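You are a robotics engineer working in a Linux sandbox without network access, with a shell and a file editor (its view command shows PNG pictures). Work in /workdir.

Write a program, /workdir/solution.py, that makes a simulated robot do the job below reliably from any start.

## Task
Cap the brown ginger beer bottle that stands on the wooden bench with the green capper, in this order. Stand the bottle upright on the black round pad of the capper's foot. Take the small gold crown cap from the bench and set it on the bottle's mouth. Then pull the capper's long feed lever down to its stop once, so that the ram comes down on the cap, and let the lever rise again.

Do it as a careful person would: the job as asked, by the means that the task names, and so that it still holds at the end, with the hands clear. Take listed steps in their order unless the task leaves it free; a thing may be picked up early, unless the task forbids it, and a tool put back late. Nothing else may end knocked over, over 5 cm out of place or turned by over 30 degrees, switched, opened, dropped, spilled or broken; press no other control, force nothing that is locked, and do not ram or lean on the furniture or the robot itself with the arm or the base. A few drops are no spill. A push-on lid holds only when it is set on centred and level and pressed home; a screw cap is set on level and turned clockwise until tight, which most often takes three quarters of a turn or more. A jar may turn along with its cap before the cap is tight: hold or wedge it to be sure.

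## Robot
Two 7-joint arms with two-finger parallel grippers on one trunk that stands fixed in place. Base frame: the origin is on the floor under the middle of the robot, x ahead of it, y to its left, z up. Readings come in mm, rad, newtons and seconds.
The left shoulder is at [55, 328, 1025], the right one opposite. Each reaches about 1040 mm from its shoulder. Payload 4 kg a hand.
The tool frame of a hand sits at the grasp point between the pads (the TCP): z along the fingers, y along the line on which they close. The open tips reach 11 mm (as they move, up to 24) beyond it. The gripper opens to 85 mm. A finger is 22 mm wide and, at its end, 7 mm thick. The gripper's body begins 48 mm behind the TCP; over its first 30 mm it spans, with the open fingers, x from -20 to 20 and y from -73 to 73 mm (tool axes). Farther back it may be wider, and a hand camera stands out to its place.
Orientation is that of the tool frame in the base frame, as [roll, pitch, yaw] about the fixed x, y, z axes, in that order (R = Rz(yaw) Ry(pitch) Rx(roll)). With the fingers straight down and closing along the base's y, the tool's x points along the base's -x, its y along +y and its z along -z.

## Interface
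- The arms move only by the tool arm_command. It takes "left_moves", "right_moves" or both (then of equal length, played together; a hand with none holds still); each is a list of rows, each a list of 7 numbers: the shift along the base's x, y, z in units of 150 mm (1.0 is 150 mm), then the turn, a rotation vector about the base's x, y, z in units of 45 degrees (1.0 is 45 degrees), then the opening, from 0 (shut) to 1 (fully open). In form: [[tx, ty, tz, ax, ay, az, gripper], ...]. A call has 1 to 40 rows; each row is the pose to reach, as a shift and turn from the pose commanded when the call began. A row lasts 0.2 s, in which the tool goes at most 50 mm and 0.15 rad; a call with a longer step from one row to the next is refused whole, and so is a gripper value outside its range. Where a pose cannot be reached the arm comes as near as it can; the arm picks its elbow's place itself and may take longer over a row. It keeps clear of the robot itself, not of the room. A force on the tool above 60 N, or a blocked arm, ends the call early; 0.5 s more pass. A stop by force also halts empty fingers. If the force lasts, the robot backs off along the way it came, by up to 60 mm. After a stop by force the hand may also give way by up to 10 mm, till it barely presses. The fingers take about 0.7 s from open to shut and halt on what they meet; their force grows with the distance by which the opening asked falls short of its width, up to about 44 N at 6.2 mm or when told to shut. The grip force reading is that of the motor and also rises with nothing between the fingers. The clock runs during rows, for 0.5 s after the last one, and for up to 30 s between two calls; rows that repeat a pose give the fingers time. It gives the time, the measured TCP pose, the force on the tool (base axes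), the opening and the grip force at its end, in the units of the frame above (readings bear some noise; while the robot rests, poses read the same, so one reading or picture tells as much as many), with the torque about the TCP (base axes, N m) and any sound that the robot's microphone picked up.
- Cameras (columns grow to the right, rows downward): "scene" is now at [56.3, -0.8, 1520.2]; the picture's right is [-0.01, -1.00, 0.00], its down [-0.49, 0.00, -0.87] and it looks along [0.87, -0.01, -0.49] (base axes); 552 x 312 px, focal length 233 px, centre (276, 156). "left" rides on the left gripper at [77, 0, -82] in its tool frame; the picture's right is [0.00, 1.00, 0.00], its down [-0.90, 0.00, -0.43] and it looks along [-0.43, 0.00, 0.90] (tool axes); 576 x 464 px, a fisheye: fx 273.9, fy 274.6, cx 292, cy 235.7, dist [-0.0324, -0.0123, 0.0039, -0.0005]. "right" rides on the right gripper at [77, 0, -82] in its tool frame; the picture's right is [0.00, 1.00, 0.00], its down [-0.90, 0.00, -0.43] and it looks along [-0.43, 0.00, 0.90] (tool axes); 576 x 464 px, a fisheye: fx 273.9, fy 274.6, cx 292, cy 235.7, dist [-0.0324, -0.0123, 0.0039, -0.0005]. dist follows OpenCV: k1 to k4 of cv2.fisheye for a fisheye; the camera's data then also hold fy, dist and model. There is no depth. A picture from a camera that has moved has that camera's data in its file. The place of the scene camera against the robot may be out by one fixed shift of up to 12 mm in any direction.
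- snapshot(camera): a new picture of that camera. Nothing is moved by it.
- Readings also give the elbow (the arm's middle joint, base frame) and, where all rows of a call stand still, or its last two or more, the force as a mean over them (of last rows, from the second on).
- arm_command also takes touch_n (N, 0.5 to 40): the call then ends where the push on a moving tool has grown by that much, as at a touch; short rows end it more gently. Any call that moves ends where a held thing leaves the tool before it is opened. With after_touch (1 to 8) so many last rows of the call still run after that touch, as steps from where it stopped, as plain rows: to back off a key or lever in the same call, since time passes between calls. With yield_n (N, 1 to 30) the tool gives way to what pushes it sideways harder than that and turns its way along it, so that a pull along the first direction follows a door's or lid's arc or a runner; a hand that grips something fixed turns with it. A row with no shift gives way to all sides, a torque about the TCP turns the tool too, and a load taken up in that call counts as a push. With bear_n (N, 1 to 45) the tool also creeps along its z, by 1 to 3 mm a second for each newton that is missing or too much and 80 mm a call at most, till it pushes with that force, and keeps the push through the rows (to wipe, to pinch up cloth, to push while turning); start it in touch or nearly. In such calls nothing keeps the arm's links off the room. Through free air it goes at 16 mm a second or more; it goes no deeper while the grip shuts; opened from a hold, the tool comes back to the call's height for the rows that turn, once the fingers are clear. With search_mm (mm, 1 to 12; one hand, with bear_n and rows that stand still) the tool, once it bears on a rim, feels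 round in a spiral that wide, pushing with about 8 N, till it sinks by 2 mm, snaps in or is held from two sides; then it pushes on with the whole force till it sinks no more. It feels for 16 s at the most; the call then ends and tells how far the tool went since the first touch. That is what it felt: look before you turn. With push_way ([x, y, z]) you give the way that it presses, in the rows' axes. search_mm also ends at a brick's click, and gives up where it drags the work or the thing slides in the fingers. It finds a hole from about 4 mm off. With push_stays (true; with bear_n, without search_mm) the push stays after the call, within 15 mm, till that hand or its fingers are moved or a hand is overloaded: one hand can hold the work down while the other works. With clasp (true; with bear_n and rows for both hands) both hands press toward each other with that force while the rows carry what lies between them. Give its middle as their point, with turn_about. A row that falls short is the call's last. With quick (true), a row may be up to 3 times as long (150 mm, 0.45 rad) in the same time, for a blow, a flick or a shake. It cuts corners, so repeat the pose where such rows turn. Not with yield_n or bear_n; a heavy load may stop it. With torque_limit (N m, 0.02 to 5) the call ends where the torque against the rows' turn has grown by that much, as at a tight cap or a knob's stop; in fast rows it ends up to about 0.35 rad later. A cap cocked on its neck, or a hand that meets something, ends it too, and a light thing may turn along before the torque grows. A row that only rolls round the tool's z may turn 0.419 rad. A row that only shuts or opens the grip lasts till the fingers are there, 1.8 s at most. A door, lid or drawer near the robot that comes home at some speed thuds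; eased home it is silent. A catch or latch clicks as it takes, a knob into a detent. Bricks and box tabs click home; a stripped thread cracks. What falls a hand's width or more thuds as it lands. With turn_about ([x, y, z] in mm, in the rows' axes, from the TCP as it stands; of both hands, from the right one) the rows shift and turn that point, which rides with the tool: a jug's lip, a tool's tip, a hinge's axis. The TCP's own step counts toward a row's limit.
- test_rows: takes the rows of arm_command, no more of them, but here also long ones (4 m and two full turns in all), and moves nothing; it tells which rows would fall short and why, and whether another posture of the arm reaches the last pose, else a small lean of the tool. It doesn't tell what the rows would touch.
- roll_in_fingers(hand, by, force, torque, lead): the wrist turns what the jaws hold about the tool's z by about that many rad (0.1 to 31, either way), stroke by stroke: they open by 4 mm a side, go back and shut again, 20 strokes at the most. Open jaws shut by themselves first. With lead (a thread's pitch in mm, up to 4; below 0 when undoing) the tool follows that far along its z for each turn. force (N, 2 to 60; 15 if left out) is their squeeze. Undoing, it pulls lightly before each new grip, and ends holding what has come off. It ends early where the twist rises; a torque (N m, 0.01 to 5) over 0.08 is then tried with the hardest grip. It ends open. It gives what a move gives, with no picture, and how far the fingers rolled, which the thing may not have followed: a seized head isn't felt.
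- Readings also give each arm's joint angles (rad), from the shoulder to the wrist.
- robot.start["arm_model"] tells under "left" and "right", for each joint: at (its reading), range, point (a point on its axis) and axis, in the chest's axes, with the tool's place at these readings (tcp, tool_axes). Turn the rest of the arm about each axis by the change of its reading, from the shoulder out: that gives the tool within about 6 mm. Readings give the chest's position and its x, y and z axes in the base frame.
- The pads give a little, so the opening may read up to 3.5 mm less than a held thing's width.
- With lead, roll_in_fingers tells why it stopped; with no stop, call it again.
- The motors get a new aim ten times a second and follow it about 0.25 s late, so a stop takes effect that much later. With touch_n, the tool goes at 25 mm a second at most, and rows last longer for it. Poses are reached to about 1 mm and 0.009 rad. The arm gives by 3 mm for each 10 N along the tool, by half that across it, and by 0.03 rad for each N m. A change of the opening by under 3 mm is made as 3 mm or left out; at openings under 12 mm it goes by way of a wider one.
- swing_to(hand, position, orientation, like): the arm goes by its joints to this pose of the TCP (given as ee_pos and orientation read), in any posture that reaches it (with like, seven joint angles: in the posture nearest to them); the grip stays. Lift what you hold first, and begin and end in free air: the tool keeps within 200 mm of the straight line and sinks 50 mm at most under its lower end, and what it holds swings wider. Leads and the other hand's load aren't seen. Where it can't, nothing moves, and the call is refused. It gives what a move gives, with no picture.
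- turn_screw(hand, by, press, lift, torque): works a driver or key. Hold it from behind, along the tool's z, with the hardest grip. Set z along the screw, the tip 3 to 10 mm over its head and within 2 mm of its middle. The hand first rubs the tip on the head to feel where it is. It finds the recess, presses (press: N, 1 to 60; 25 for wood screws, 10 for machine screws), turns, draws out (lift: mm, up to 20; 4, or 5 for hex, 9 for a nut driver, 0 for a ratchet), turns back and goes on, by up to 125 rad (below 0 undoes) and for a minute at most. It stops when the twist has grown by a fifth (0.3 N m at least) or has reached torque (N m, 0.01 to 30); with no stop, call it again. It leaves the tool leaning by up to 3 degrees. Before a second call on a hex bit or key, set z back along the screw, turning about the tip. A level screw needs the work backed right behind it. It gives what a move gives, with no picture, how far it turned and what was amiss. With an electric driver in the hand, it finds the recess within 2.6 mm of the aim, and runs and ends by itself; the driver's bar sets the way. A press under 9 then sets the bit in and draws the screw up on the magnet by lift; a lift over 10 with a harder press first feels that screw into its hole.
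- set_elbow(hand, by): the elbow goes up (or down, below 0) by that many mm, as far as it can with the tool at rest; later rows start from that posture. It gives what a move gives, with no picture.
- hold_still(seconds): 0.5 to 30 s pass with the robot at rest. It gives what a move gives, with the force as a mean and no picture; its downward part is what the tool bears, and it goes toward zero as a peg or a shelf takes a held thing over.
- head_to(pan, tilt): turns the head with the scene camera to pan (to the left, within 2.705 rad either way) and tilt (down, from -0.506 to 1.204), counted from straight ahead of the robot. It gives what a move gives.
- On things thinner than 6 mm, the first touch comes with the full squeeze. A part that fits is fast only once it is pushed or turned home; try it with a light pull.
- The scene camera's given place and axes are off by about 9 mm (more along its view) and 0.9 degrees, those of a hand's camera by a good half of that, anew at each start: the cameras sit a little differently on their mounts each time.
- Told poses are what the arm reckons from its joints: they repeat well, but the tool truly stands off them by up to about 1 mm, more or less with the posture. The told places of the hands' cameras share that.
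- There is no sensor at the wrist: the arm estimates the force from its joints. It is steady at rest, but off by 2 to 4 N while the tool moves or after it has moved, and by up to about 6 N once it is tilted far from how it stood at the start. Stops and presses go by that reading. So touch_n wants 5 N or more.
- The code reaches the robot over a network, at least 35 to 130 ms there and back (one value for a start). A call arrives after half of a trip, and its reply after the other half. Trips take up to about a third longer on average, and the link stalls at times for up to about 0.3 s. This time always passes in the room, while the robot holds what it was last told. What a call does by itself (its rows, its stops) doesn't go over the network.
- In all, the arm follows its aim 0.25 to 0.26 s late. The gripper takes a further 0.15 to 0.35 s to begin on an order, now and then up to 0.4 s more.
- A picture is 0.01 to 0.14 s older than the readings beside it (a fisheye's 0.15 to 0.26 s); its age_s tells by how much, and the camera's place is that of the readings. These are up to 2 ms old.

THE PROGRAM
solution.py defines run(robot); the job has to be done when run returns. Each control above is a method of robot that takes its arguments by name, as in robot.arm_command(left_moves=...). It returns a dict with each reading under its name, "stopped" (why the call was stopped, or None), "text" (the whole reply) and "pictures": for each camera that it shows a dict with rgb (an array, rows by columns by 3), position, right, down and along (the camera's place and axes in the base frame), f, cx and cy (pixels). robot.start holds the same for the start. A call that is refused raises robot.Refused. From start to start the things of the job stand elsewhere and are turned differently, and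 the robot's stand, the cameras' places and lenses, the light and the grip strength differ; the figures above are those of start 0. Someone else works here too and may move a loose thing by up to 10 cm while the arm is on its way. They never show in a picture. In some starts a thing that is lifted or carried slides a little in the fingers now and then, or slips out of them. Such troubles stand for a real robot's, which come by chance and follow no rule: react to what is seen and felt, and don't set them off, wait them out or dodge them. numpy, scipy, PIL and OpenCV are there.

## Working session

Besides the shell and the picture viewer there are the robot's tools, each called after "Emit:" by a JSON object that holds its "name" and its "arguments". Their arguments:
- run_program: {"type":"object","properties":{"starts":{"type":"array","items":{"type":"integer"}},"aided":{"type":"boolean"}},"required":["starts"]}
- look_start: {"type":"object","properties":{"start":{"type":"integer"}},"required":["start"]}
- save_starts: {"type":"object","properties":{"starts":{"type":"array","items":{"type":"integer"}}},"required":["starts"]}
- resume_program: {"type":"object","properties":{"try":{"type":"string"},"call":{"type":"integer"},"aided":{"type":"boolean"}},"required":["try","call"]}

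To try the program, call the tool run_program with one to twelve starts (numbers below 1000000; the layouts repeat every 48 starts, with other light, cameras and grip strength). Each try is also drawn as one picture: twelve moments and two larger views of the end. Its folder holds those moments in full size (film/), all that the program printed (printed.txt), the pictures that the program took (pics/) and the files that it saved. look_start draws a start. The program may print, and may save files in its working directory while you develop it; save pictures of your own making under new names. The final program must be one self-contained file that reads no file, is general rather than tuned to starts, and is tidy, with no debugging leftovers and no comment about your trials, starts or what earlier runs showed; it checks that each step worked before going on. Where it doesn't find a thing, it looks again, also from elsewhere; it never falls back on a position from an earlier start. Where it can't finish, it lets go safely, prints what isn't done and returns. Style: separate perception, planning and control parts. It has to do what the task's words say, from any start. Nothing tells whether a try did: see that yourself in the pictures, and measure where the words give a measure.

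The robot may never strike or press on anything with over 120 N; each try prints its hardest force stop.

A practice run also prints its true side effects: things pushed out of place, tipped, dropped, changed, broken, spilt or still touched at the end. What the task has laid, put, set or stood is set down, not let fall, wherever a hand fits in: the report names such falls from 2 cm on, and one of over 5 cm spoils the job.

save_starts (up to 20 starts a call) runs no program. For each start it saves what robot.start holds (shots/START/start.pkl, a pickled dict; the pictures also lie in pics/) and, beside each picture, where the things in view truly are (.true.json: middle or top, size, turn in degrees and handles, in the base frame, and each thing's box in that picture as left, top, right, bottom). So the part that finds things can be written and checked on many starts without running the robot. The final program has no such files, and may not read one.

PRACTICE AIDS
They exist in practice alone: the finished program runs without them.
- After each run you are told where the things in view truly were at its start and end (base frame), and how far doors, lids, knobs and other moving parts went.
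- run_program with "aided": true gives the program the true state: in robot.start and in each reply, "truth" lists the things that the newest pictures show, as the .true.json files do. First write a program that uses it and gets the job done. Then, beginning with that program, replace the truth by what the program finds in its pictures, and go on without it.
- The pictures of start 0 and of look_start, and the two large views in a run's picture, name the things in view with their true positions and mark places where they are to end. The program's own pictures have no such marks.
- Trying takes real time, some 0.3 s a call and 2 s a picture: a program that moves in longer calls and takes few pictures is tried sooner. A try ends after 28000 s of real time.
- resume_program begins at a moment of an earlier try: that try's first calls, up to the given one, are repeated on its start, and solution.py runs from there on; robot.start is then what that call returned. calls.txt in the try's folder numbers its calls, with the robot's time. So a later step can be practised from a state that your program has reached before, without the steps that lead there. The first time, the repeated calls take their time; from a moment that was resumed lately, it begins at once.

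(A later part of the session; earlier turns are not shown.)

```bash
cd /workdir; cat src/a_head.py src/b_model.py
```

```text
"""Cap a bottle with the bench capper: bottle on the pad, cap on the bottle, pull the lever.

Parts: geometry, models (robot and workshop), perception, planning, control, the job.
Lengths are in mm. The "site" frame hangs on the capper: its origin is on the floor under
the pad, x points to the capper's column, y to the left and z up.
"""
import itertools
from collections import Counter
from contextlib import suppress
from dataclasses import dataclass, replace
from functools import cached_property

import cv2
import numpy as np
from scipy import ndimage
from scipy.spatial.transform import Rotation

HANDS = ("left", "right")
UP = np.array([0.0, 0.0, 1.0])

BENCH_Z = 905.0
FOOT_Z = 921.0
PAD_Z = 923.0
BELL_Z = 1163.0
BOTTLE_HEIGHT = 212.0
BOTTLE_RADIUS = 30.0
CAP_RADIUS = 16.0
CAP_HEIGHT = 6.8
CAP_DEPTH = 6.0
LEVER_PIVOT = np.array([18.0, -33.0, 1277.0])
LEVER_REST = np.radians(8.0)
LEVER_STOP = np.radians(54.5)
LEVER_STROKE = np.radians(62.0)
LEVER_GRIP = 165.0
FULL_OPENING = 85.0


class Setback(Exception):
    """A step did not work; it may be tried again."""


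def other_hand(hand):
    return HANDS[1 - HANDS.index(hand)]


# ======================================================================== geometry

def turn(rotvec):
    return Rotation.from_rotvec(rotvec).as_matrix()


def rotvec(matrix):
    return Rotation.from_matrix(matrix).as_rotvec()


def unit(v):
    v = np.asarray(v, float)
    return v / np.linalg.norm(v, axis=-1, keepdims=True)


def heading(azimuth):
    return np.array([np.cos(azimuth), np.sin(azimuth), 0.0])


def attitude(azimuth, pitch):
    """Tool axes with the fingers dipping by pitch, closing level, the camera on top."""
    along = np.cos(pitch) * heading(azimuth) - np.sin(pitch) * UP
    top = np.sin(pitch) * heading(azimuth) + np.cos(pitch) * UP
    return np.column_stack([top, np.cross(along, top), along])


@dataclass
class Pose:
    p: np.ndarray
    R: np.ndarray

    def shifted(self, by):
        return Pose(self.p + by, self.R)

    def apply(self, local):
        return self.p + np.asarray(local, float) @ self.R.T

    def local(self, points):
        return (np.asarray(points, float) - self.p) @ self.R

    def carry(self, pose):
        """A pose given in this frame, in the frame that holds this one."""
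        return Pose(self.apply(pose.p), self.R @ pose.R)

    def inverse(self):
        return Pose(-self.p @ self.R, self.R.T)

    def toward(self, other, part):
        return Pose(self.p + part * (other.p - self.p),
                    turn(part * rotvec(other.R @ self.R.T)) @ self.R)

    def gap(self, other):
        return np.linalg.norm(other.p - self.p), np.linalg.norm(rotvec(other.R @ self.R.T))


def facing(tool):
    """Level axes whose x points the way that a hand with level jaws is heading."""
    x, y, _ = np.cross(UP, tool.R[:, 1])
    return turn([0, 0, np.arctan2(y, x)])


def placed(local, point, R):
    """The tool pose with axes R that puts a point of the tool frame on the given point."""
    return Pose(np.asarray(point, float) - R @ np.asarray(local, float), R)


def interpolate(poses, step, turn_step):
    """The poses after the first, with more in between so that no step is longer than given."""
    out = []
    for a, b in zip(poses, poses[1:]):
        length, angle = a.gap(b)
        n = max(1, int(np.ceil(max(length / step, angle / turn_step))))
        out += [a.toward(b, k / n) for k in range(1, n + 1)]
    return out


# ======================================================================== models

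def block(x, y, z, rim=0.0):
    """An obstacle: middle, half sizes, and the width of a rounded rim about its upright sides."""
    return [np.mean(x), np.mean(y), np.mean(z), np.ptp(x) / 2, np.ptp(y) / 2, np.ptp(z) / 2, rim]


def post(x, y, radius, z):
    return block((x, x), (y, y), z, radius)


# The fixed furniture of the workshop, in the site frame.
WORKSHOP = {
    "bench": [block((-282, 345), (-505, 1800), (0, BENCH_Z))],
    "walls": [block((338, 600), (-900, 2000), (0, 2600)), block((-2000, 600), (-800, -498), (0, 2600)),
              block((115, 345), (-310, 1400), (1474, 1900)), block((200, 345), (-270, -230), (1360, 1480))],
    "rack": [block((-464, -416), (-500, -178), (0, 1820)), block((-1600, -420), (-500, -182), (0, 1162)),
             block((-1600, -420), (-500, -206), (1160, 1262)), block((-1600, -420), (-500, -182), (1456, 1820))],
    "fruit press": [block((-52, -28), (293, 527), (905, 1293)), post(-40, 410, 90, (980, 1262)),
                    block((-160, -40), (398, 422), (960, 1020)), post(-40, 410, 12, (1290, 1445)),
                    block((-130, 10), (365, 455), (1285, 1360))],
    "can crusher": [block((-48, 48), (-392, -288), (905, 1285)), post(-40, -340, 45, (905, 1285)),
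                    block((-84, 48), (-390, -290), (1040, 1285)), block((-66, -5), (-390, -325), (1280, 1450))],
    "plates": [block((-146, 20), (-368, -315), (905, 921), 30), block((-112, 32), (285, 325), (905, 915)),
               block((-112, 32), (495, 535), (905, 915))],
    "stock": [post(179, 200, 73, (905, 955)), block((180, 280), (-350, -175), (905, 1035)),
              post(106, 800, 112, (905, 1095)), block((-10, 340), (930, 1800), (905, 1120))],
    "foot": [block((x, x + 30), (0.1 * x - 14.5, 14.5 - 0.1 * x), (905, FOOT_Z), 30.6) for x in range(-104, 75, 30)],
    "column": [block((46, 104), (-12, 12), (905, 1320))],
    "head": [block((-22, 94), (-22, 22), (1243, 1308)), post(0, 0, 9, (1185, 1367)),
             block((6, 30), (-42, -20), (1265, 1290))],
    "bell": [post(0, 0, 18, (1162, 1190))],
    "lever": [block((-2, 22), (-39, -27), (1277, 1395)), block((-22, 14), (-45, -21), (1390, 1478))],
}

# Spheres (x, y, z, radius) that cover the hand behind its fingers, in the tool frame.
PALM = np.array(
    [(0, 0, -76, 29), (0, 0, -118, 41), (0, 0, -152, 41), (0, 0, -190, 41), (0, 0, -228, 41),
     (0, 0, -268, 50), (76, 0, -101, 22), (50, 0, -118, 12), (65, 0, -150, 22)]
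    + [(x, side * y, z, r) for side in (-1, 1) for x, y, z, r in
       [(0, 24, -70, 23), (0, 54, -68, 20), (-43, 6, -95, 15), (-43, 6, -114, 15), (65, 27, -150, 22)]], float)
UPPER_ARM = np.array([(0.0, 75), (0.18, 62), (0.35, 52), (0.5, 52), (0.67, 56), (0.84, 66), (1.0, 72)])
FOREARM = np.array([(0.2, 60), (0.4, 48), (0.6, 43), (0.8, 50), (1.0, 59)])
ARM_SPHERES = len(UPPER_ARM) + len(FOREARM)
FINGERTIP_SPHERES = 6


def finger_reach(opening):
    """How far the fingertips stand beyond the TCP; they swing forward as they close."""
    return np.sqrt(57.15 ** 2 - (opening / 2 - 5.1) ** 2) - 32.2


def hand_spheres(opening):
    tip, y = finger_reach(opening), opening / 2
    knuckles = [(0, y + 12, tip - 43, 16), (0, 0.5 * y + 32, tip - 64, 19), (0, 0.6 * y + 6, tip - 58, 20)]
    tips = [(-5, y + 4, tip - 6, 7.5), (5, y + 4, tip - 6, 7.5), (0, y + 5, tip - 22, 11)]
    both = [(x, side * y, z, r) for part in (knuckles, tips) for x, y, z, r in part for side in (-1, 1)]
    return np.vstack([PALM, both])


class Arm:
    """Kinematics of one arm, for many postures at once."""

    def __init__(self, model, chest):
        self.at = np.array(model["at"])
        self.points = chest.apply(model["point"])
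        self.axes = unit(model["axis"]) @ chest.R.T
        self.tcp = chest.apply(model["tcp"])
        self.tool = chest.R @ Rotation.from_matrix(np.array(model["tool_axes"]).T).as_matrix()
        self.low, self.high = np.array(model["range"]).T
        self.cross = np.array([np.cross(np.eye(3), a) for a in self.axes])

    def forward(self, q):
        """TCP, tool axes, joint points and joint axes for postures q (n by 7)."""
        q = np.atleast_2d(q) - self.at
        R, t = np.broadcast_to(np.eye(3), (len(q), 3, 3)), np.zeros((len(q), 3))
        points, axes = [], []
        for i, K in enumerate(self.cross):
            points.append(R @ self.points[i] + t)
            axes.append(R @ self.axes[i])
            angle = q[:, i, None, None]
            R = R @ (np.eye(3) + np.sin(angle) * K + (1 - np.cos(angle)) * (K @ K))
            t = points[-1] - R @ self.points[i]
        return R @ self.tcp + t, R @ self.tool, np.stack(points, 1), np.stack(axes, 1)

    def pose(self, q):
        p, R, _, _ = self.forward(q)
        return Pose(p[0], R[0])

    def solve(self, q, p, R, rounds):
        """Least joint motion from q to the poses, as the arm's own controller takes it."""
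        q = np.array(q, float)
        for k in range(rounds + 1):
            tcp, tool, points, axes = self.forward(q)
            error = np.hstack([(p - tcp) / 300, rotvec(R @ tool.transpose(0, 2, 1))])
            if k == rounds:
                return q, np.abs(error).max(1) < 0.003
            Jt = np.concatenate([np.cross(axes, tcp[:, None] - points) / 300, axes], 2)
            step = (Jt @ np.linalg.solve(Jt.transpose(0, 2, 1) @ Jt + 2e-4 * np.eye(6), error[..., None]))[..., 0]
            q += step * np.minimum(1, 0.5 / (np.abs(step).max(1, keepdims=True) + 1e-9))

    def track(self, q, poses):
        """The postures that the arm takes on from q as its tool goes through the poses."""
        postures = [np.array(q, float)]
        for pose in poses:
            postures.append(self.solve(postures[-1][None], pose.p[None], pose.R[None], 3)[0][0])
        return np.array(postures)

    def ease(self, q):
        """How far (rad) the joints are from their limits and the elbow from being stretched."""
        return np.minimum(np.minimum(q - self.low, self.high - q).min(-1), q[..., 3] - 0.3)

    def spheres(self, q, opening):
        """Middles (n, m, 3) and radii (m) of the spheres that cover the arm and its hand."""
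        tcp, tool, points, _ = self.forward(q)
        shoulder, elbow, wrist = points[:, 1, None], points[:, 3, None], points[:, 5, None]
        hand = hand_spheres(opening)
        middles = np.concatenate([shoulder + UPPER_ARM[:, :1] * (elbow - shoulder),
                                  elbow + FOREARM[:, :1] * (wrist - elbow),
                                  tcp[:, None] + hand[:, :3] @ tool.transpose(0, 2, 1)], 1)
        return middles, np.concatenate([UPPER_ARM[:, 1], FOREARM[:, 1], hand[:, 3]])


def distance_to(points, obstacles):
    """Signed distance from points (..., 3) to the nearest of the obstacles."""
    x, y, z = (np.ascontiguousarray(points[..., k], np.float32) for k in range(3))
    nearest = np.full(x.shape, 1e4, np.float32)
    for cx, cy, cz, hx, hy, hz, radius in np.array(obstacles, np.float32).reshape(-1, 7):
        dx, dy, dz = np.abs(x - cx) - hx, np.abs(y - cy) - hy, np.abs(z - cz) - hz
        level = np.sqrt(np.maximum(dx, 0) ** 2 + np.maximum(dy, 0) ** 2) + np.minimum(np.maximum(dx, dy), 0) - radius
        d = np.sqrt(np.maximum(level, 0) ** 2 + np.maximum(dz, 0) ** 2) + np.minimum(np.maximum(level, dz), 0)
        np.minimum(nearest, d, out=nearest)
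    return nearest


def bottle_blocks(foot):
    x, y, z = foot
    return [post(x, y, BOTTLE_RADIUS, (z, z + 135)), post(x, y, 24, (z + 135, z + 160)),
            post(x, y, 16, (z + 160, z + BOTTLE_HEIGHT + 2))]


def bottle_spheres(tcp, grip_height):
    """Middles (n, m, 3) and radii (m) of the spheres that cover a bottle held upright at the points tcp."""
    heights, radii = np.array([(30, 34), (75, 34), (115, 34), (150, 24), (175, 17), (200, 17)], float).T
    return tcp[:, None] + (heights - grip_height)[:, None] * UP, radii


def apart(a, a_radii, b, b_radii):
    """For each set of spheres in a, the least gap to the spheres b."""
    square = (a * a).sum(2)[:, :, None] + (b * b).sum(2)[:, None] - 2 * a @ b.transpose(0, 2, 1)
    return (np.sqrt(np.maximum(square, 0)) - a_radii[:, None] - b_radii).min((1, 2))


class Space:
    """The room that one arm has among obstacles (site frame), the other arm and its own body.

    The hand has to work close to the `near` and `met` obstacles, and counts as clear of them
    with less room to spare; its fingertips may touch the `met` ones. The leg tells the hand's
    opening, what it carries, and how far the site may be off.
    """

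    NEAR_ALLOWANCE = 20.0
    ROBOT_MARGIN = 15.0

    def __init__(self, arm, site, far, near, met, other_arm, leg):
        self.arm, self.site, self.far, self.near, self.met = arm, site, far, near, met
        self.other_arm, self.leg = other_arm, leg
        x, y, z = arm.points[0]
        self.barred_to_hand = [post(x, y, 52, (700, z + 150)), post(5, 0, 130, (1420, 1680)),
                               block((-900, -40), (-260, 260), (0, 2400)), block((-900, -330), (-900, 900), (0, 2400))]
        self.trunk = [block((-90, 190), (-475, 475), (0, 745)), post(x, -y, 52, (700, z + 150)),
                      post(-40, 0, 28, (700, 1500)), post(5, 0, 80, (1460, 1580))]

    def clearance(self, q):
        q = np.atleast_2d(q)
        return np.concatenate([self._clearance(q[k:k + 1500]) for k in range(0, len(q), 1500)] or [[]])

    def _clearance(self, q):
        middles, radii = self.arm.spheres(q, self.leg.opening)
        local = self.site.local(middles)
        room = (distance_to(local, self.far) - radii).min(1)
        if self.near or self.met:
            gap = (distance_to(local, self.near + self.met) - radii)[:, :-FINGERTIP_SPHERES]
            gap[:, ARM_SPHERES:] += self.NEAR_ALLOWANCE
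            tips = distance_to(local[:, -FINGERTIP_SPHERES:], self.near) - radii[-FINGERTIP_SPHERES:]
            room = np.min([room, gap.min(1), 2 * tips.min(1) + 8], 0)
        outer = slice(ARM_SPHERES - 2, None)
        own = [(distance_to(middles[:, 2:], self.trunk) - radii[2:]).min(1),
               (distance_to(middles[:, outer], self.barred_to_hand) - radii[outer]).min(1),
               apart(middles[:, outer], radii[outer], middles[:, :3], radii[:3]),
               apart(middles, radii, *self.other_arm)]
        if self.leg.grip_height:
            own.append(apart(*bottle_spheres(self.arm.forward(q)[0], self.leg.grip_height), *self.other_arm))
        return np.minimum(room - self.leg.doubt, np.min(own, 0) - self.ROBOT_MARGIN)
```

```bash
cd /workdir; cat src/d_plan.py
```

```text
# ======================================================================== planning

GOOD_ROOM = 32.0
FAIR_ROOM = 15.0
LEAST_ROOM = 4.0
LEAST_LEEWAY = 0.1
WRIST_TO_TCP = 310.0
SITE_DOUBT = 15.0
STRAY_RADIUS = 145.0

BODY_GRIP_HEIGHT = 85.0
NECK_GRIP_HEIGHT = 198.0
NECK_OPENING = 55.0
BOTTLE_IN_HAND = np.array([0.0, 0.0, 3.0])
BOTTLE_LIFT = 31.0
CAP_PITCH = np.radians(29.0)
CAP_VIEW_PITCH = np.radians(13.0)
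CAP_OPENING = 44.0
CAP_LIFT = 32.0
UNDER_BELL_Z = BELL_Z - 12.5
FLIP_PITCH = np.radians(20.0)
FLIP_X = -210.0
LEVER_OPENING = 60.0
LEVER_STAND_OFF = 85.0
LEVER_IN_HAND = np.array([0.0, 0.0, 4.0])
HANDY_PLACES = [(-195, 0), (-195, 95), (-110, 135), (-195, -95), (-110, -135), (-205, 190), (-30, 125), (-30, -125)]


@dataclass
class Leg:
    """The way from one key pose to the next: how often to check it, and what the hand may come near.

    With `wide`, the arm keeps off every place to which the loose bottle may have been moved.
    With a `grip_height`, the hand carries the bottle, held that far above its foot.
    """
    samples: int
    opening: float
    near: tuple = ()
    met: tuple = ()
    without: tuple = ()
    wide: bool = False
    doubt: float = 0.0
    grip_height: float = 0.0


ROAMING = Leg(5, FULL_OPENING, wide=True, doubt=SITE_DOUBT)


@dataclass
class Sketch:
    """One way to do a task: named key poses of the tool, and how little it is liked."""
    keys: dict
    cost: float
    choice: tuple = ()

    @property
    def first(self):
        return next(iter(self.keys.values()))


@dataclass
class Task:
    """The ways to do a step. draw(place, choice) sketches one; the first leg is the way to its first key."""
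    draw: object
    place: np.ndarray
    choices: list
    legs: list
    width: float = 0.0
    detour: str = None

    def sketch(self, place, choice):
        sketch = self.draw(place, choice)
        return sketch and Sketch(sketch.keys, sketch.cost, choice)

    @cached_property
    def sketches(self):
        return [s for s in (self.sketch(self.place, choice) for choice in self.choices) if s]


@dataclass
class Plan:
    """A sketch for one hand, with the trail of postures that leads there and that of the other arm."""
    hand: str
    sketch: Sketch
    posture: np.ndarray
    room: float
    score: float
    trail: np.ndarray = None
    task: Task = None
    aside: np.ndarray = None
    place: np.ndarray = None


def appraise(arm, sketches, q, legs):
    """Track each sketch from its first posture in q, as the arm would.

    legs gives the number of samples and the space on the way to each key. Returns the
    indices of the sketches that get through, their least room and their merit.
    """
    rows = np.arange(len(sketches))
    if not len(rows):
        return rows, rows, rows
    p = np.array([[key.p for key in s.keys.values()] for s in sketches])
    R = np.array([[key.R for key in s.keys.values()] for s in sketches])
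    room, ease = legs[0][1].clearance(q), arm.ease(q)
    keep = room > LEAST_ROOM
    rows, q, room, ease = rows[keep], q[keep], room[keep], ease[keep]
    for k, (samples, space) in enumerate(legs[1:]):
        twist = rotvec(R[:, k + 1] @ R[:, k].transpose(0, 2, 1))
        for part in np.arange(1, samples + 1) / samples:
            if not len(rows):
                return rows, room, room
            aim = p[rows, k] + part * (p[rows, k + 1] - p[rows, k])
            after, reached = arm.solve(q, aim, turn(part * twist[rows]) @ R[rows, k], 3)
            reached &= np.abs(after - q).max(1) < 0.6
            room, ease = np.minimum(room, space.clearance(after)), np.minimum(ease, arm.ease(after))
            keep = reached & (room > LEAST_ROOM) & (ease > LEAST_LEEWAY)
            rows, q, room, ease = rows[keep], after[keep], room[keep], ease[keep]
    merit = np.minimum(room, GOOD_ROOM) + 50 * np.minimum(ease, 0.3) - [sketches[i].cost for i in rows]
    return rows, room, merit


def rank(hand, arm, sketches, legs, now, rng, seeds=9):
    """Plans for the sketches, best first."""
    def in_reach(sketch):
        wrists = np.array([key.p - WRIST_TO_TCP * key.R[:, 2] for key in sketch.keys.values()])
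        spans = np.linalg.norm(wrists - arm.points[1], axis=1)
        return 245 < spans.min() and spans.max() < 728
    sketches = [s for s in sketches if in_reach(s)]
    if not sketches:
        return []
    which, q = first_postures(arm, [s.first for s in sketches], now, rng, seeds)
    rows, room, merit = appraise(arm, [sketches[i] for i in which], q, legs)
    score = merit - 1.5 * np.abs(q[rows] - now).max(1)
    return [Plan(hand, sketches[which[rows[i]]], q[rows[i]], room[i], score[i]) for i in np.argsort(-score)[:80]]


def first_postures(arm, poses, now, rng, seeds):
    """Some postures for each pose, and the index of the pose for each; like poses share theirs."""
    p, R = np.array([pose.p for pose in poses]), np.array([pose.R for pose in poses])
    tags = np.round(np.hstack([p, 100 * R.reshape(-1, 9)]))
    _, leaders, group = np.unique(tags, axis=0, return_index=True, return_inverse=True)
    tries = 3 * seeds
    leaders = np.repeat(leaders, tries)
    q = rng.uniform(arm.low + 0.3, arm.high - 0.3, (len(leaders), 7))
    q[:, 1] *= 0.6
    q[::tries] = now
    q, reached = arm.solve(q, p[leaders], R[leaders], 25)
    q = (q + np.pi) % (2 * np.pi) - np.pi
    elbow_up = arm.forward(q)[2][:, 3, 2] > arm.points[1, 2] - 60
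    good = (reached & elbow_up & (arm.ease(q) > LEAST_LEEWAY)).reshape(-1, tries)
    picks = [(i, g * tries + k) for i, g in enumerate(group.ravel()) for k in np.flatnonzero(good[g])[:seeds]]
    picks = np.array(picks, int).reshape(-1, 2)
    return picks[:, 0], q[picks[:, 1]]


class Router:
    """A tree of the ways that one arm can take from its present posture.

    The arm answers any motion of its tool with the least motion of its joints. So along each
    branch the tool goes as on a straight line in joint space, and the joints are tracked the
    way the arm will move them.
    """

    WISHED_ROOM = 55.0
    NEEDED_ROOM = 16.0

    def __init__(self, space, start, rng):
        self.space, self.arm, self.rng = space, space.arm, rng
        self.trails = [start[None]]
        self.nodes, self.costs, self.rooms = start[None], np.zeros(1), space.clearance(start)

    def grow(self, sources, targets, goals=False):
        """Add branches from the source nodes toward the targets.

        Returns for each its new node (or -1) and whether the tool got there.
        """
        first, n = self.nodes[sources], len(sources)
        q, room, cost = first.copy(), self.rooms[sources], self.costs[sources]
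        span, part = np.abs(targets - first).max(1) + 1e-9, np.zeros(n)
        end_room = self.space.clearance(targets) - 4 if goals else np.full(n, np.inf)
        steps, alive = [[] for _ in range(n)], np.arange(n)
        while len(alive):
            stride = np.clip(room[alive] / 800, 0.02, 0.08)
            ahead = np.minimum(1, part[alive] + stride / span[alive])
            p, R, _, _ = self.arm.forward(first[alive] + ahead[:, None] * (targets - first)[alive])
            after, fine = self.arm.solve(q[alive], p, R, 2)
            moved, free = np.abs(after - q[alive]).max(1), self.space.clearance(after)
            needed = np.minimum(self.rooms[0] - 1.5 + 40 * np.linalg.norm(after - self.nodes[0], axis=1),
                                end_room[alive] + 40 * (1 - ahead) * span[alive])
            fine &= free >= np.minimum(needed, self.NEEDED_ROOM)
            fine &= (moved < 1.7 * stride) & (self.arm.ease(after) > np.minimum(LEAST_LEEWAY, self.arm.ease(q[alive])))
            alive = alive[fine]
            q[alive], room[alive], part[alive] = after[fine], free[fine], ahead[fine]
            cost[alive] += moved[fine] * (1 + (np.maximum(self.WISHED_ROOM - free[fine], 0) / 9) ** 2)
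            for i in alive:
                steps[i].append(q[i].copy())
            alive = alive[part[alive] < 1]
        kept = np.array([len(s) > 3 for s in steps]) & (room > self.NEEDED_ROOM + 6) | (part >= 1)
        new = np.where(kept, len(self.nodes) + np.cumsum(kept) - 1, -1)
        self.trails += [np.vstack([self.trails[sources[i]], *steps[i]]) for i in np.flatnonzero(kept)]
        self.nodes = np.vstack([self.nodes, q[kept]])
        self.costs, self.rooms = np.append(self.costs, cost[kept]), np.append(self.rooms, room[kept])
        return new, part >= 1

    def explore(self, goals, count):
        """Branch out at random, mostly on the way to the goals. Returns the new nodes."""
        rng = self.rng
        a = self.nodes[rng.integers(len(self.nodes), size=count) * (rng.random(count) < 0.6)]
        b = goals[rng.integers(len(goals), size=count)]
        share = rng.random((count, 1)) * (rng.random((count, 1)) < 0.7)
        targets = a + share * (b - a) + rng.choice([0.25, 0.5, 0.9], (count, 1)) * rng.normal(size=(count, 7))
        targets = np.clip(targets, self.arm.low + 0.25, self.arm.high - 0.25)
        ways = np.abs(targets[:, None] - self.nodes).max(2)
        new, _ = self.grow(np.argmin(2 * ways + 0.5 * self.costs, axis=1), targets)
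        return new[new >= 0]

    def arrivals(self, goals, count=110):
        """Round by round, the nodes at which the tool has come to a goal's pose, and those goals."""
        sources, which = np.zeros(len(goals), int), np.arange(len(goals))
        while True:
            new, there = self.grow(sources, goals[which], goals=True)
            yield new[there], which[there]
            fresh = self.explore(goals, count)
            sources = self.rng.choice(fresh, count) if len(fresh) else np.zeros(count, int)
            ways = np.abs(self.nodes[sources, None] - goals).max(2)
            which = np.argmin(ways + 1.5 * self.rng.random(ways.shape), axis=1)


def route(now, plans, legs, rng, rounds=12):
    """The best of the plans that the arm can get to, with the trail of postures that leads there."""
    router, best = Router(legs[0][1], now, rng), None
    arrivals = router.arrivals(np.array([plan.posture for plan in plans]))
    for k, (nodes, which) in zip(range(rounds), arrivals):
        sketches = [plans[i].sketch for i in which]
        for i, room, merit in zip(*appraise(router.arm, sketches, router.nodes[nodes], legs)):
            score = merit - 0.6 * router.costs[nodes[i]]
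            if best is None or score > best.score:
                best = Plan(plans[0].hand, sketches[i], router.nodes[nodes[i]], room, score, router.trails[nodes[i]])
        if best and best.score > plans[0].score - 2.5 * k:
            break
    return best


def survey_keys(choice):
    """Key poses (site frame) from which a hand's camera sees the capper's foot, rolled three ways."""
    azimuth, pitch, roll, distance = choice

    def view(more_pitch, more_roll, nearer):
        R = attitude(azimuth, pitch + more_pitch) @ turn([0, 0, roll + more_roll])
        return placed([0, 0, distance - nearer], [-20, 0, PAD_Z], R)
    return {"first": view(0.1, -0.9, 0), "second": view(-0.1, 0, 0), "third": view(0.1, 0.9, 20)}


def bottle_keys(foot, choice):
    """Key poses (site frame) that take the bottle by its body from where it stands to the pad."""
    take, put, pitch, back, stand_off = choice

    def held(point, azimuth):
        return placed(BOTTLE_IN_HAND, point + BODY_GRIP_HEIGHT * UP, attitude(azimuth, pitch))
    high = BENCH_Z + BOTTLE_LIFT
    lifted = np.array([foot[0], foot[1], high])
    grip, stood = held(foot, take), held(PAD_Z * UP, put)
    return {"look": grip.shifted(-stand_off * heading(take) + 200 * UP),
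            "near": grip.shifted(-66 * heading(take) + 8 * UP),
            "grip": grip,
            "lifted": held(lifted, take),
            "drawn": held(lifted - back * heading(take), take),
            "before": held(high * UP - 75 * heading(put), put),
            "over": held(high * UP, put),
            "down": stood,
            "out": stood.shifted(-66 * heading(put) + 8 * UP),
            "clear": stood.shifted(-85 * heading(put) + 110 * UP)}


def cap_in_hand(pitch):
    """Where the middle of the cap's lower rim is to lie in the tool frame: at the fingers' lowest corner."""
    corner = np.array([-11.0, 0.0, finger_reach(2 * CAP_RADIUS)])
    ahead = np.interp(np.degrees(pitch), [30, 60, 90], [-3, 3, 11])
    return corner + attitude(0.0, pitch).T @ np.array([ahead, 0.0, -0.5])


def pick_keys(cap, take, back):
    """Key poses (site frame) that pick the cap up from where it lies."""
    grip = placed(cap_in_hand(CAP_PITCH), cap, attitude(take, CAP_PITCH))
    lifted = grip.shifted((BENCH_Z + CAP_LIFT - cap[2]) * UP)
    return {"look": grip.shifted(70 * UP - 30 * heading(take)),
            "near": grip.shifted(12 * UP),
            "grip": grip,
            "lifted": lifted,
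            "drawn": lifted.shifted(-back * heading(take) + 10 * UP)}


def cap_keys(cap, choice):
    """Key poses (site frame) that take the cap from where it lies to the bottle's mouth.

    The fingers pass level under the bell. The cap's front is then raised, and clears the mouth.
    """
    take, put, back = choice
    local, mouth = cap_in_hand(CAP_PITCH), (PAD_Z + BOTTLE_HEIGHT) * UP

    def held(height, short, pitch):
        return placed(local, height - short * heading(put), attitude(put, pitch))
    return {**pick_keys(cap, take, back),
            "below": held((BENCH_Z + CAP_LIFT + 20) * UP, 120, CAP_PITCH),
            "abreast": held(mouth - 60 * UP, 70, CAP_VIEW_PITCH),
            "facing": held(mouth + 2 * UP, 48, CAP_VIEW_PITCH),
            "entry": held((UNDER_BELL_Z + local[0]) * UP, 34, 0.0),
            "under bell": held((UNDER_BELL_Z + local[0]) * UP, 2.5, 0.0),
            "down": held(mouth - CAP_DEPTH * UP, 0, CAP_PITCH),
            "clear": held(mouth - CAP_DEPTH * UP, 90, CAP_PITCH)}


def flip_keys(cap, choice):
    """Key poses (site frame) that roll an upturned cap over and lay it down, the camera beyond the bench's edge."""
    take, put, back, way, y = choice
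    R = [attitude(put, FLIP_PITCH) @ turn([0, 0, way * roll]) for roll in (0, np.pi / 2, np.pi)]
    down = placed([11.0, 0.0, finger_reach(2 * CAP_RADIUS)], [FLIP_X, y, BENCH_Z], R[2])
    high = down.p + 65 * UP
    return {**pick_keys(cap, take, back),
            "raised": Pose(high, R[0]), "on edge": Pose(high, R[1]), "rolled": Pose(high, R[2]),
            "down": down, "clear": down.shifted(120 * UP)}


def shift_keys(foot, choice):
    """Key poses (site frame) that take the bottle by its neck and stand it at another place."""
    take, pitch, twist, x, y = choice
    grip = Pose(foot + NECK_GRIP_HEIGHT * UP, attitude(take, pitch))
    down = Pose(np.array([x, y, BENCH_Z + NECK_GRIP_HEIGHT]), attitude(take + twist, pitch))
    return {"look": grip.shifted(90 * UP - 90 * heading(take)),
            "near": grip.shifted(50 * UP - 20 * heading(take)),
            "grip": grip,
            "lifted": grip.shifted((BENCH_Z + BOTTLE_LIFT - foot[2]) * UP),
            "over": down.shifted(BOTTLE_LIFT * UP),
< truncated lines 335-371 >
... the points (site frame)."""
    feet = np.concatenate([np.linspace(a, b, 12) for a, b in zip(way, way[1:])])
    tall = [b for name in ("fruit press", "can crusher", "column", "walls") for b in WORKSHOP[name]]
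    return np.min([distance_to(feet + z * UP, tall) - r for z, r in ((5, 30), (60, 30), (120, 30), (200, 14))], 0)


def stands_level(foot, cap):
    """Whether a bottle that is set down at a point (site frame) has only the bench under it."""
    low = WORKSHOP["foot"] + WORKSHOP["plates"] + ([] if cap is None else [post(*cap[:2], CAP_RADIUS, (905, 912))])
    return distance_to(np.array([foot[0], foot[1], BENCH_Z + 5]), low) > BOTTLE_RADIUS + 4


def ways_out(kind, pose):
    """Ways by which an open hand can leave, from the given pose, a thing that it no longer holds."""
    ways = [[(25, 10)]] if kind is THE_CAP else [[(66, 0), (80, 100)], [(45, 45), (60, 130)], [(10, 60), (10, 150)]]
    return [[pose.shifted(up * UP - back * facing(pose)[:, 0]) for back, up in way] for way in ways]


def down_at(cap, opening):
    """How a leg is checked on which the fingers are down at the cap."""
    under, beside = (("foot",), ()) if on_foot(cap) else ((), ("foot",))
    return dict(opening=opening, near=("bottle", "plates", "can crusher") + beside, met=("bench",) + under)


def cap_legs(cap, *samples):
    """The legs on which the cap is picked up, and more, with so many samples each, that carry it low over the bench."""
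    return ([Leg(0, CAP_OPENING)] + [Leg(n, **down_at(cap, CAP_OPENING)) for n in (2, 1, 1)]
            + [Leg(n, 2 * CAP_RADIUS, met=("bench", "foot", "plates")) for n in (3, *samples)])


def in_degrees(*ranges):
    return itertools.product(*(np.radians(list(r)) for r in ranges))


class Tasks:
    """Draws up the ways in which each step can be done."""

    def __init__(self, world):
        self.world = world

    def sketch(self, keys, cost):
        return Sketch({name: self.world.site.carry(pose) for name, pose in keys.items()}, cost)

    def survey(self):
        def draw(bottle, choice):
            return self.sketch(survey_keys(choice), 4 * abs(choice[0]) + 25 * hides_foot(bottle, choice[0]))

        def hides_foot(bottle, azimuth):
            line = np.linspace(60, 200, 8)[:, None] * -heading(azimuth)
            return bottle is not None and np.linalg.norm((line - bottle)[:, :2], axis=1).min() < 58
        choices = [(azimuth, pitch, roll, distance)
                   for azimuth, roll in in_degrees(range(-75, 76, 15), (0, 90, 180, 270))
                   for pitch, distance in ((0.8, 410), (1.0, 350))]
        return Task(draw, self.world.local(THE_BOTTLE), choices, 3 * [ROAMING])

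    def view(self, target, pitches, distance):
        def draw(place, choice):
            azimuth, pitch, roll = choice
            R = attitude(azimuth, pitch) @ turn([0, 0, roll])
            return self.sketch({"look": placed([0, 0, distance], place, R)}, 4 * abs(azimuth) + roll)
        choices = list(in_degrees(range(-90, 91, 15), pitches, (0, 180)))
        return Task(draw, np.array(target, float), choices, [ROAMING])

    def bottle(self, foot):
        def draw(place, choice):
            keys = bottle_keys(place, choice)
            room = bottle_room(*(keys[name].apply(BOTTLE_IN_HAND) - BODY_GRIP_HEIGHT * UP
                                 for name in ("lifted", "drawn", "before", "over")))
            if room.min() < min(LEAST_ROOM, room[0] - 0.5):
                return None
            take, put, _, back, stand_off = choice
            cost = 3 * abs(put) + 2 * abs(take - put) + back / 40 + (110 - stand_off) / 10
            return self.sketch(keys, cost + max(0.0, 16 - room[6:].min()))
        choices = [(*c, *more) for c in in_degrees(range(-135, 136, 15), (-50, -35, -20, 0, 20, 35, 50), (12, 27))
                   for more in ((0, 110), (90, 110), (0, 66)) if abs(c[0] - c[1]) < 1.6]
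        close = dict(near=("column", "fruit press"), met=("bell",), without=("bottle",))
        legs = [Leg(0, FULL_OPENING, wide=True), Leg(5, FULL_OPENING, near=("bottle",)), Leg(2, FULL_OPENING, **close)]
        legs += [Leg(n, 2 * BOTTLE_RADIUS, grip_height=BODY_GRIP_HEIGHT, **close) for n in (1, 2, 8, 2)]
        legs += [Leg(n, FULL_OPENING, **close) for n in (1, 2, 2)]
        return Task(draw, foot, choices, legs, width=59.0)

    def cap(self, cap):
        def draw(place, choice):
            take, put, back = choice
            return self.sketch(cap_keys(place, choice), 7 * abs(put) + 2 * abs(take - put) + back / 40)
        choices = [(*c, back) for c in in_degrees(range(-135, 136, 15), (-50, -35, -20, 0, 20, 35))
                   for back in (0, 110) if abs(c[0] - c[1]) < 1.76]
        capping = dict(opening=2 * CAP_RADIUS, met=("bottle", "bell", "head"))
        return Task(draw, cap, choices, cap_legs(cap, 8) + [Leg(n, **capping) for n in (3, 2, 2, 1, 3, 2)], 33.0)

    def flip(self, cap):
        def draw(place, choice):
            take, put, back, _, y = choice
            cost = 7 * abs(put) + 2 * abs(take - put) + back / 40 + abs(y) / 40
            return self.sketch(flip_keys(place, choice), cost)
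        choices = [(*c, *more) for c in in_degrees(range(-135, 136, 15), (-35, 0, 35)) if abs(c[0] - c[1]) < 1.76
                   for more in itertools.product((0, 110), (-1, 1), (-130, 0, 130))]
        return Task(draw, cap, choices, cap_legs(cap, 8, 5, 5, 2, 2), width=33.0, detour="flip")

    def of(self, kind, place):
        if kind is THE_BOTTLE:
            return self.bottle(place)
        return self.flip(place) if self.world.cap_is_upturned else self.cap(place)

    def detour(self, kind, source, target):
        """The task of bringing a thing to another place on the bench; None if it can't go straight there."""
        if kind is THE_CAP:
            blocks = [b for part in WORKSHOP if part != "bench" for b in WORKSHOP[part]]
            room = distance_to(np.linspace(source, target, 30) + 4 * UP, blocks) - CAP_RADIUS
            name, keys, width, shut = "slide", slide_keys, 0.0, down_at(source, 0.0)
            legs = [Leg(0, CAP_OPENING), Leg(2, **down_at(source, CAP_OPENING))] + [Leg(n, **shut) for n in (1, 8, 2)]
        else:
            room = bottle_room(source + BOTTLE_LIFT * UP, target + BOTTLE_LIFT * UP)
            name, keys, width = "shift", shift_keys, 24.0
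            legs = [Leg(0, NECK_OPENING, wide=True)]
            legs += [Leg(n, NECK_OPENING, near=("fruit press",), without=("bottle",), grip_height=NECK_GRIP_HEIGHT)
                     for n in (3, 2, 1, 8, 1, 2)]
        if room.min() < min(LEAST_ROOM, room[0] - 0.5) or kind is THE_CAP and on_foot(source):
            return None
        choices = [(*c, *target[:2]) for c in in_degrees(range(-135, 136, 15), (30, 50, 70), (-40, 0, 40))]
        return Task(lambda place, choice: self.sketch(keys(place, choice), 4 * abs(choice[2])),
                    source, choices, legs, width, name)

    def lever(self):
        def draw(_, choice):
            return self.sketch(lever_keys(choice), 22 * abs(np.cos(choice[0])) + 4 * abs(choice[1]))
        choices = list(in_degrees(range(-90, 91, 15), (0, -20, -40, -55), (0, 180)))
        legs = [Leg(0, LEVER_OPENING), Leg(2, LEVER_OPENING, without=("lever",))]
        legs += 3 * [Leg(3, 24.0, without=("lever",))]
        return Task(draw, None, choices, legs, 23.5)


class Planner:
    """Chooses the hand, its hold, its posture and its way there for a task."""

    def __init__(self, world, arms, posture_of):
        self.world, self.arms, self.posture_of = world, arms, posture_of
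        self.tasks = Tasks(world)
        self.rng = np.random.default_rng(0)

    def bottle_obstacles(self, wide):
        foot, heights = self.world.local(THE_BOTTLE), (BENCH_Z, PAD_Z + BOTTLE_HEIGHT)
        if foot is None:
            return [block((-282, 120), (-450, 420), heights)]
        if wide and np.linalg.norm(foot[:2]) > 10:
            return [post(foot[0], foot[1], STRAY_RADIUS, (BENCH_Z, foot[2] + BOTTLE_HEIGHT))]
        return bottle_blocks(foot)

    def space(self, hand, leg, alone=False):
        obstacles = {**WORKSHOP, "bottle": self.bottle_obstacles(leg.wide)}
        far = [name for name in obstacles if name not in leg.near + leg.met + leg.without]
        far, near, met = ([b for name in names for b in obstacles[name]] for names in (far, leg.near, leg.met))
        other = other_hand(hand)
        middles, radii = self.arms[other].spheres(self.posture_of(other), FULL_OPENING)
        other_arm = (middles[:, :1], radii[:1]) if alone else (middles, radii)
        return Space(self.arms[hand], self.world.site, far, near, met, other_arm, leg)

    def tracks(self, hand, task, alone=False):
        return [(leg.samples, self.space(hand, leg, alone)) for leg in task.legs]

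    def options(self, hand, task):
        tracks = self.tracks(hand, task, alone=True)
        return rank(hand, self.arms[hand], task.sketches, tracks, self.posture_of(hand), self.rng)

    def choose(self, task, liking):
        """The best plan for a task, or None. liking names the hands that may do it, each with a bonus."""
        options = {hand: self.options(hand, task) for hand in liking}
        hopes = {hand: plans[0].score + liking[hand] for hand, plans in options.items() if plans}
        best, worth = None, -np.inf
        for hand in sorted(hopes, key=hopes.get, reverse=True):
            for alone, toll in ((False, 0), (True, 5), (True, 5)):
                if hopes[hand] - toll < worth + 4:
                    break
                plan = route(self.posture_of(hand), options[hand], self.tracks(hand, task, alone), self.rng)
                if plan is None or plan.score + liking[hand] - toll <= worth:
                    continue
                plan.task = task
                plan.aside = self.make_way(plan) if alone else None
                if not alone or plan.aside is not None:
                    best, worth = plan, plan.score + liking[hand] - toll
                    if plan.room > options[hand][0].room - 5:
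                        break
        return best

    def choose_hold(self, kind, liking, wished_room):
        """A plan that takes the thing for its step or, where that has less room than wished, to a handier place."""
        source = self.world.local(kind)
        direct = self.choose(self.tasks.of(kind, source), liking)
        room = direct.room if direct else 0.0
        if room >= wished_room:
            return direct
        taken = [place for place in map(self.world.local, (THE_BOTTLE, THE_CAP)) if place is not None]
        targets = [np.array([x, y, BENCH_Z]) for x, y in HANDY_PLACES]
        for target in sorted(targets, key=lambda target: np.linalg.norm(target - source)):
            task = self.tasks.detour(kind, source, target)
            if task is None or min(np.linalg.norm((target - place)[:2]) for place in taken) < 60:
                continue
            later = self.choose_from(kind, target, liking)
            if later and later.room > max(room + 8, FAIR_ROOM + 2):
                detour = self.choose(task, liking)
                if detour and detour.room > room + 6:
                    return detour
        return direct

    def choose_from(self, kind, place, liking):
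        """The plan that there would be if the thing stood at another place."""
        world = replace(self.world, places={**self.world.places, kind: self.world.site.apply(place)})
        return Planner(world, self.arms, self.posture_of).choose(self.tasks.of(kind, place), liking)

    def sweep(self, plan):
        """Spheres that cover all the room that a plan's arm and its load pass through."""
        arm, keys = self.arms[plan.hand], list(plan.sketch.keys.values())
        work = arm.track(plan.posture, interpolate(keys, 40, 0.15))
        middles, radii = arm.spheres(np.vstack([plan.trail[::-2], work]), FULL_OPENING)
        parts = [(middles[:, radii > 18], radii[radii > 18] + 10)]
        parts += [bottle_spheres(np.linspace(a.p, b.p, 5), leg.grip_height)
                  for a, b, leg in zip(keys, keys[1:], plan.task.legs[1:]) if leg.grip_height]
        return (np.hstack([middles.reshape(1, -1, 3) for middles, _ in parts]),
                np.hstack([np.tile(radii, len(middles)) for middles, radii in parts]))

    def make_way(self, plan):
        """A trail that takes the other arm out of a plan's way, or None."""
        hand, sweep = other_hand(plan.hand), self.sweep(plan)
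        space, now = self.space(hand, ROAMING), self.posture_of(hand)

        def gaps(postures):
            return np.array([apart(*space.arm.spheres(q, FULL_OPENING), *sweep)[0] for q in postures])
        goals = np.clip(now + self.rng.normal(0, 1.1, (3000, 7)), space.arm.low + 0.3, space.arm.high - 0.3)
        goals = goals[(space.clearance(goals) > 35) & (space.arm.ease(goals) > 0.25)]
        goals = goals[np.argsort(np.abs(goals - now).max(1))[:400]]
        widths = gaps(goals)
        enough = min(40.0, widths.max(initial=0) - 4)
        if enough < 6:
            return None
        router, best, score = Router(space, now, self.rng), None, -np.inf
        for k in range(12):
            nodes = router.explore(goals[widths > enough][:40], 110)
            for node, gap in zip(nodes, gaps(router.nodes[nodes])):
                merit = min(gap - enough, 70) / 8 + min(router.rooms[node], 70) / 10 - router.costs[node]
                if gap > enough and merit > score:
                    best, score = router.trails[node], merit
            if score > 12 - 2 * k:
                break
        return best

    def keeps_clear(self, hand, trail, leg):
        """Whether the arm, as it stands now, can follow the rest of a trail about as freely as planned."""
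        arm, space = self.arms[hand], self.space(hand, leg)
        postures = arm.track(self.posture_of(hand), map(arm.pose, trail))[1:]
        roomy = space.clearance(postures) > np.minimum(space.clearance(trail) - 4, Router.NEEDED_ROOM - 4)
        return roomy.all() and (arm.ease(postures) > np.minimum(arm.ease(trail), LEAST_LEEWAY) - 0.04).all()

    def roomiest(self, hand, ways):
        """Of some short ways from where the arm stands, the one with most room."""
        arm, now = self.arms[hand], self.posture_of(hand)
        space = self.space(hand, Leg(0, FULL_OPENING, without=("bottle",)))

        def room(way):
            postures = arm.track(now, interpolate([arm.pose(now), *way], 15, 0.1))[1:]
            return min(space.clearance(postures).min(), 300 * arm.ease(postures).min())
        return max(ways, key=room)

    def allows(self, plan):
        """Whether the arm, as it stands now at the first key, has room for the rest of the plan."""
        tracks = self.tracks(plan.hand, plan.task)
        _, room, _ = appraise(self.arms[plan.hand], [plan.sketch], self.posture_of(plan.hand)[None], tracks)
        return len(room) > 0 and room[0] > min(plan.room - 5, FAIR_ROOM - 3)
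```

```bash
cd /workdir; sed -n 330,375p src/d_plan.py; cat src/e_control.py
```

```text
    return {"look": grip.shifted(90 * UP - 90 * heading(take)),
            "near": grip.shifted(50 * UP - 20 * heading(take)),
            "grip": grip,
            "lifted": grip.shifted((BENCH_Z + BOTTLE_LIFT - foot[2]) * UP),
            "over": down.shifted(BOTTLE_LIFT * UP),
            "down": down,
            "clear": down.shifted(90 * UP - 30 * heading(take + twist))}


def slide_keys(cap, choice):
    """Key poses (site frame) that put the shut fingers' lowest corner on the cap and slide it along."""
    take, pitch, twist, x, y = choice
    corner = np.array([-11.0, 0.0, finger_reach(0.0)])
    grip = placed(corner, cap + CAP_HEIGHT * UP, attitude(take, pitch))
    down = placed(corner, [x, y, cap[2] + CAP_HEIGHT], attitude(take + twist, pitch))
    return {"look": grip.shifted(70 * UP - 30 * heading(take)), "near": grip.shifted(20 * UP), "grip": grip,
            "down": down, "clear": down.shifted(70 * UP)}


def lever_frame(angle):
    """The lever's grip, pulled down by angle: x out along the lever, z against the pull."""
    lean = LEVER_REST + angle
    out = np.array([-np.sin(lean), 0.0, np.cos(lean)])
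    back = np.array([np.cos(lean), 0.0, np.sin(lean)])
    return Pose(LEVER_PIVOT + LEVER_GRIP * out, np.column_stack([out, np.cross(back, out), back]))


def lever_hold(angle, choice):
    around, lean, roll = choice
    R = turn([around, 0, 0]) @ turn([0, lean, 0]) @ turn([0, 0, roll])
    return lever_frame(angle).carry(placed(LEVER_IN_HAND, np.zeros(3), R))


def lever_keys(choice):
    """Key poses (site frame) that take the lever's grip and pull it down."""
    grip = lever_hold(0.0, choice)
    pulls = {f"pull {k}": lever_hold(k / 3 * LEVER_STROKE, choice) for k in (1, 2, 3)}
    return {"look": grip.shifted(-LEVER_STAND_OFF * grip.R[:, 2]), "grip": grip, **pulls}


def bottle_room(*way):
    """The gaps between the tall furniture and a bottle whose foot goes through the points (site frame)."""
    feet = np.concatenate([np.linspace(a, b, 12) for a, b in zip(way, way[1:])])
    tall = [b for name in ("fruit press", "can crusher", "column", "walls") for b in WORKSHOP[name]]
    return np.min([distance_to(feet + z * UP, tall) - r for z, r in ((5, 30), (60, 30), (120, 30), (200, 14))], 0)

# ======================================================================== control

class Driver:
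    """Moves the arms and keeps track of what they were told and what they report."""

    def __init__(self, robot):
        self.robot, self.reading = robot, robot.start
        self.aim = {hand: self.pose(hand) for hand in HANDS}
        self.opening = {hand: min(self.width(hand), FULL_OPENING) for hand in HANDS}

    def pose(self, hand):
        return Pose(np.array(self.reading[f"{hand}_ee_pos"], float),
                    Rotation.from_euler("xyz", self.reading[f"{hand}_orientation"]).as_matrix())

    def posture(self, hand):
        return np.array(self.reading[f"{hand}_joint angles"], float)

    def force(self, hand):
        return np.array(self.reading[f"{hand}_wrist_force"], float)

    def width(self, hand):
        return self.reading[f"{hand}_gripper_width"]

    def rows(self, hand, poses):
        start, grip = self.aim[hand], self.opening[hand] / FULL_OPENING
        return [[*map(float, (pose.p - start.p) / 150), *map(float, rotvec(pose.R @ start.R.T) / (np.pi / 4)), grip]
                for pose in poses]

    def send(self, hand, poses, **options):
        """Play the poses, one for each row. Returns why the arm stopped early, or None."""
        for k in range(0, len(poses), 40):
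            part = poses[k:k + 40]
            try:
                self.reading = self.robot.arm_command(**{f"{hand}_moves": self.rows(hand, part)}, **options)
            except self.robot.Refused as refusal:
                raise Setback(f"a move was refused: {refusal}") from refusal
            fell_short = "out of reach" in self.reading["text"] or self.pose(hand).gap(part[-1])[0] > 50
            stopped = self.reading["stopped"] or fell_short and "the arm could not go all the way"
            self.aim[hand] = self.pose(hand) if stopped else part[-1]
            if stopped:
                return stopped
        return None

    def way(self, hand, keys, speed):
        return interpolate([self.aim[hand], *keys], 0.2 * speed, min(0.12, speed / 900))

    def move(self, hand, *keys, speed=110.0):
        """Go straight through the key poses at the given speed (mm/s), and come to rest."""
        stopped = self.send(hand, self.way(hand, keys, speed) + 2 * [keys[-1]])
        if stopped:
            raise Setback(stopped)

    def feel(self, hand, key, force=6.0, speed=10.0):
        """Creep toward a pose till the force on the hand changes. Returns whether it did."""
        return self.send(hand, self.way(hand, [key], speed) + [key], touch_n=force) is not None

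    def lower(self, hand, pose):
        """Feel down to about this pose till the hand sinks no more, and ease off. Returns how far above it that is."""
        height = np.inf
        for _ in range(5):
            self.feel(hand, pose.shifted(-8 * UP))
            before, height = height, self.pose(hand).p[2] - pose.p[2]
            if before - height < 1:
                break
        press = self.pose(hand).p[2] - self.aim[hand].p[2]
        if press > 1:
            self.move(hand, self.aim[hand].shifted(press * UP), speed=25)
        return height

    def grip(self, hand, opening):
        self.opening[hand] = opening
        self.send(hand, [self.aim[hand]])
        return self.width(hand)

    def turn_head(self, pan, tilt):
        self.reading = self.robot.head_to(pan=float(pan), tilt=float(tilt))

    def picture(self, camera):
        return self.robot.snapshot(camera=camera)["pictures"][camera]


class Hold:
    """A thing between the fingers: its pose in the tool frame as planned and as seen, and the keys it has passed."""

    def __init__(self, driver, kind, plan):
        self.driver, self.kind, self.plan, self.hand = driver, kind, plan, plan.hand
        self.keys, self.width = plan.sketch.keys, driver.width(plan.hand)
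        self.planned = self.seen = self.keys["grip"].inverse().carry(Pose(plan.place, facing(self.keys["grip"])))
        self.passed, self.first_share = [], None

    def holds(self):
        return abs(self.driver.width(self.hand) - self.width) < 5

    def key(self, name):
        """The tool pose that puts the thing where the plan's key pose was meant to put it.

        Under the bell, the fingers have to keep their height and attitude.
        """
        key = self.keys[name]
        if name in ("entry", "under bell"):
            return key.shifted(key.R @ (self.planned.p - self.seen.p) * [1, 1, 0])
        return key.carry(self.planned).carry(self.seen.inverse())

    def carry(self, *names, speed=80.0):
        for name in names:
            self.driver.move(self.hand, self.key(name), speed=speed)
            self.passed.append(name)
            if not self.holds():
                raise Setback(f"the {self.kind.name} has left the fingers")

    def watch(self, view):
        """Note how a view from the hand shows the thing lying in the fingers."""
        pose, share = in_fingers(self.kind, view, self.seen, self.planned)
        self.first_share = self.first_share or share
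        sure = share >= 0.45 * self.first_share
        if not self.holds() or (has_sunk(view, self.planned) if self.kind is THE_BOTTLE else not sure):
            raise Setback(f"the {self.kind.name} has slipped in the fingers")
        if sure:
            self.seen = pose

    def way_back(self):
        """The tool poses, closely spaced, from where the hand is back to where the thing was lifted."""
        here = self.driver.aim[self.hand]
        return [here] + interpolate([here, *map(self.key, reversed(self.passed))], 10, 0.06)


class LeverHand:
    """A hand at the capper's lever. Angles are in degrees from the lever's rest."""

    HARDEST_PULL = 44.0

    def __init__(self, driver, site, plan):
        self.driver, self.site, self.plan, self.hand = driver, site, plan, plan.hand
        self.rest = np.degrees(LEVER_REST)

    def poses(self, angles):
        return [self.site.carry(lever_hold(np.radians(angle), self.plan.sketch.choice)) for angle in angles]

    def angle(self):
        x, _, z = self.site.local(self.driver.pose(self.hand).apply(LEVER_IN_HAND)) - LEVER_PIVOT
        return np.degrees(np.arctan2(-x, z)) - self.rest

    def holds(self):
        return self.driver.opening[self.hand] == 0 and abs(self.driver.width(self.hand) - self.plan.task.width) < 6

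    def take(self):
        self.driver.move(self.hand, *self.poses([0]), speed=60)
        self.driver.grip(self.hand, 0.0)
        if not self.holds():
            raise Setback("the fingers missed its grip")
        self.rest += self.angle()

    def pull(self):
        """Pull till the lever bears on its stop. Short of the stop's angle, a load is the cap's: pull on."""
        unloaded, stop = self.driver.force(self.hand), np.degrees(LEVER_STOP)
        self.driver.move(self.hand, *self.poses(range(3, 49, 3)), speed=80)
        for aim in np.arange(51, 72, 1.5):
            self.driver.move(self.hand, *self.poses([aim]), speed=40)
            beyond = self.angle() - stop
            back = self.site.R @ lever_frame(np.radians(self.angle())).R[:, 2]
            load = (self.driver.force(self.hand) - unloaded) @ back
            if load > np.clip(28 - 14 * beyond, 12, self.HARDEST_PULL):
                break
        if beyond < (-4.0 if load > self.HARDEST_PULL else -1.2) or not self.holds():
            raise Setback("it did not come down to its stop")

    def release(self):
        """Let the lever rise in the hand, unless it has slipped out, and take the hand away."""
        if self.holds():
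            self.driver.move(self.hand, *self.poses([*np.arange(self.angle(), 0, -3), 0]), speed=80)
        self.driver.grip(self.hand, LEVER_OPENING)
        aim = self.driver.aim[self.hand]
        self.driver.move(self.hand, aim.shifted(-LEVER_STAND_OFF * aim.R[:, 2]))
```

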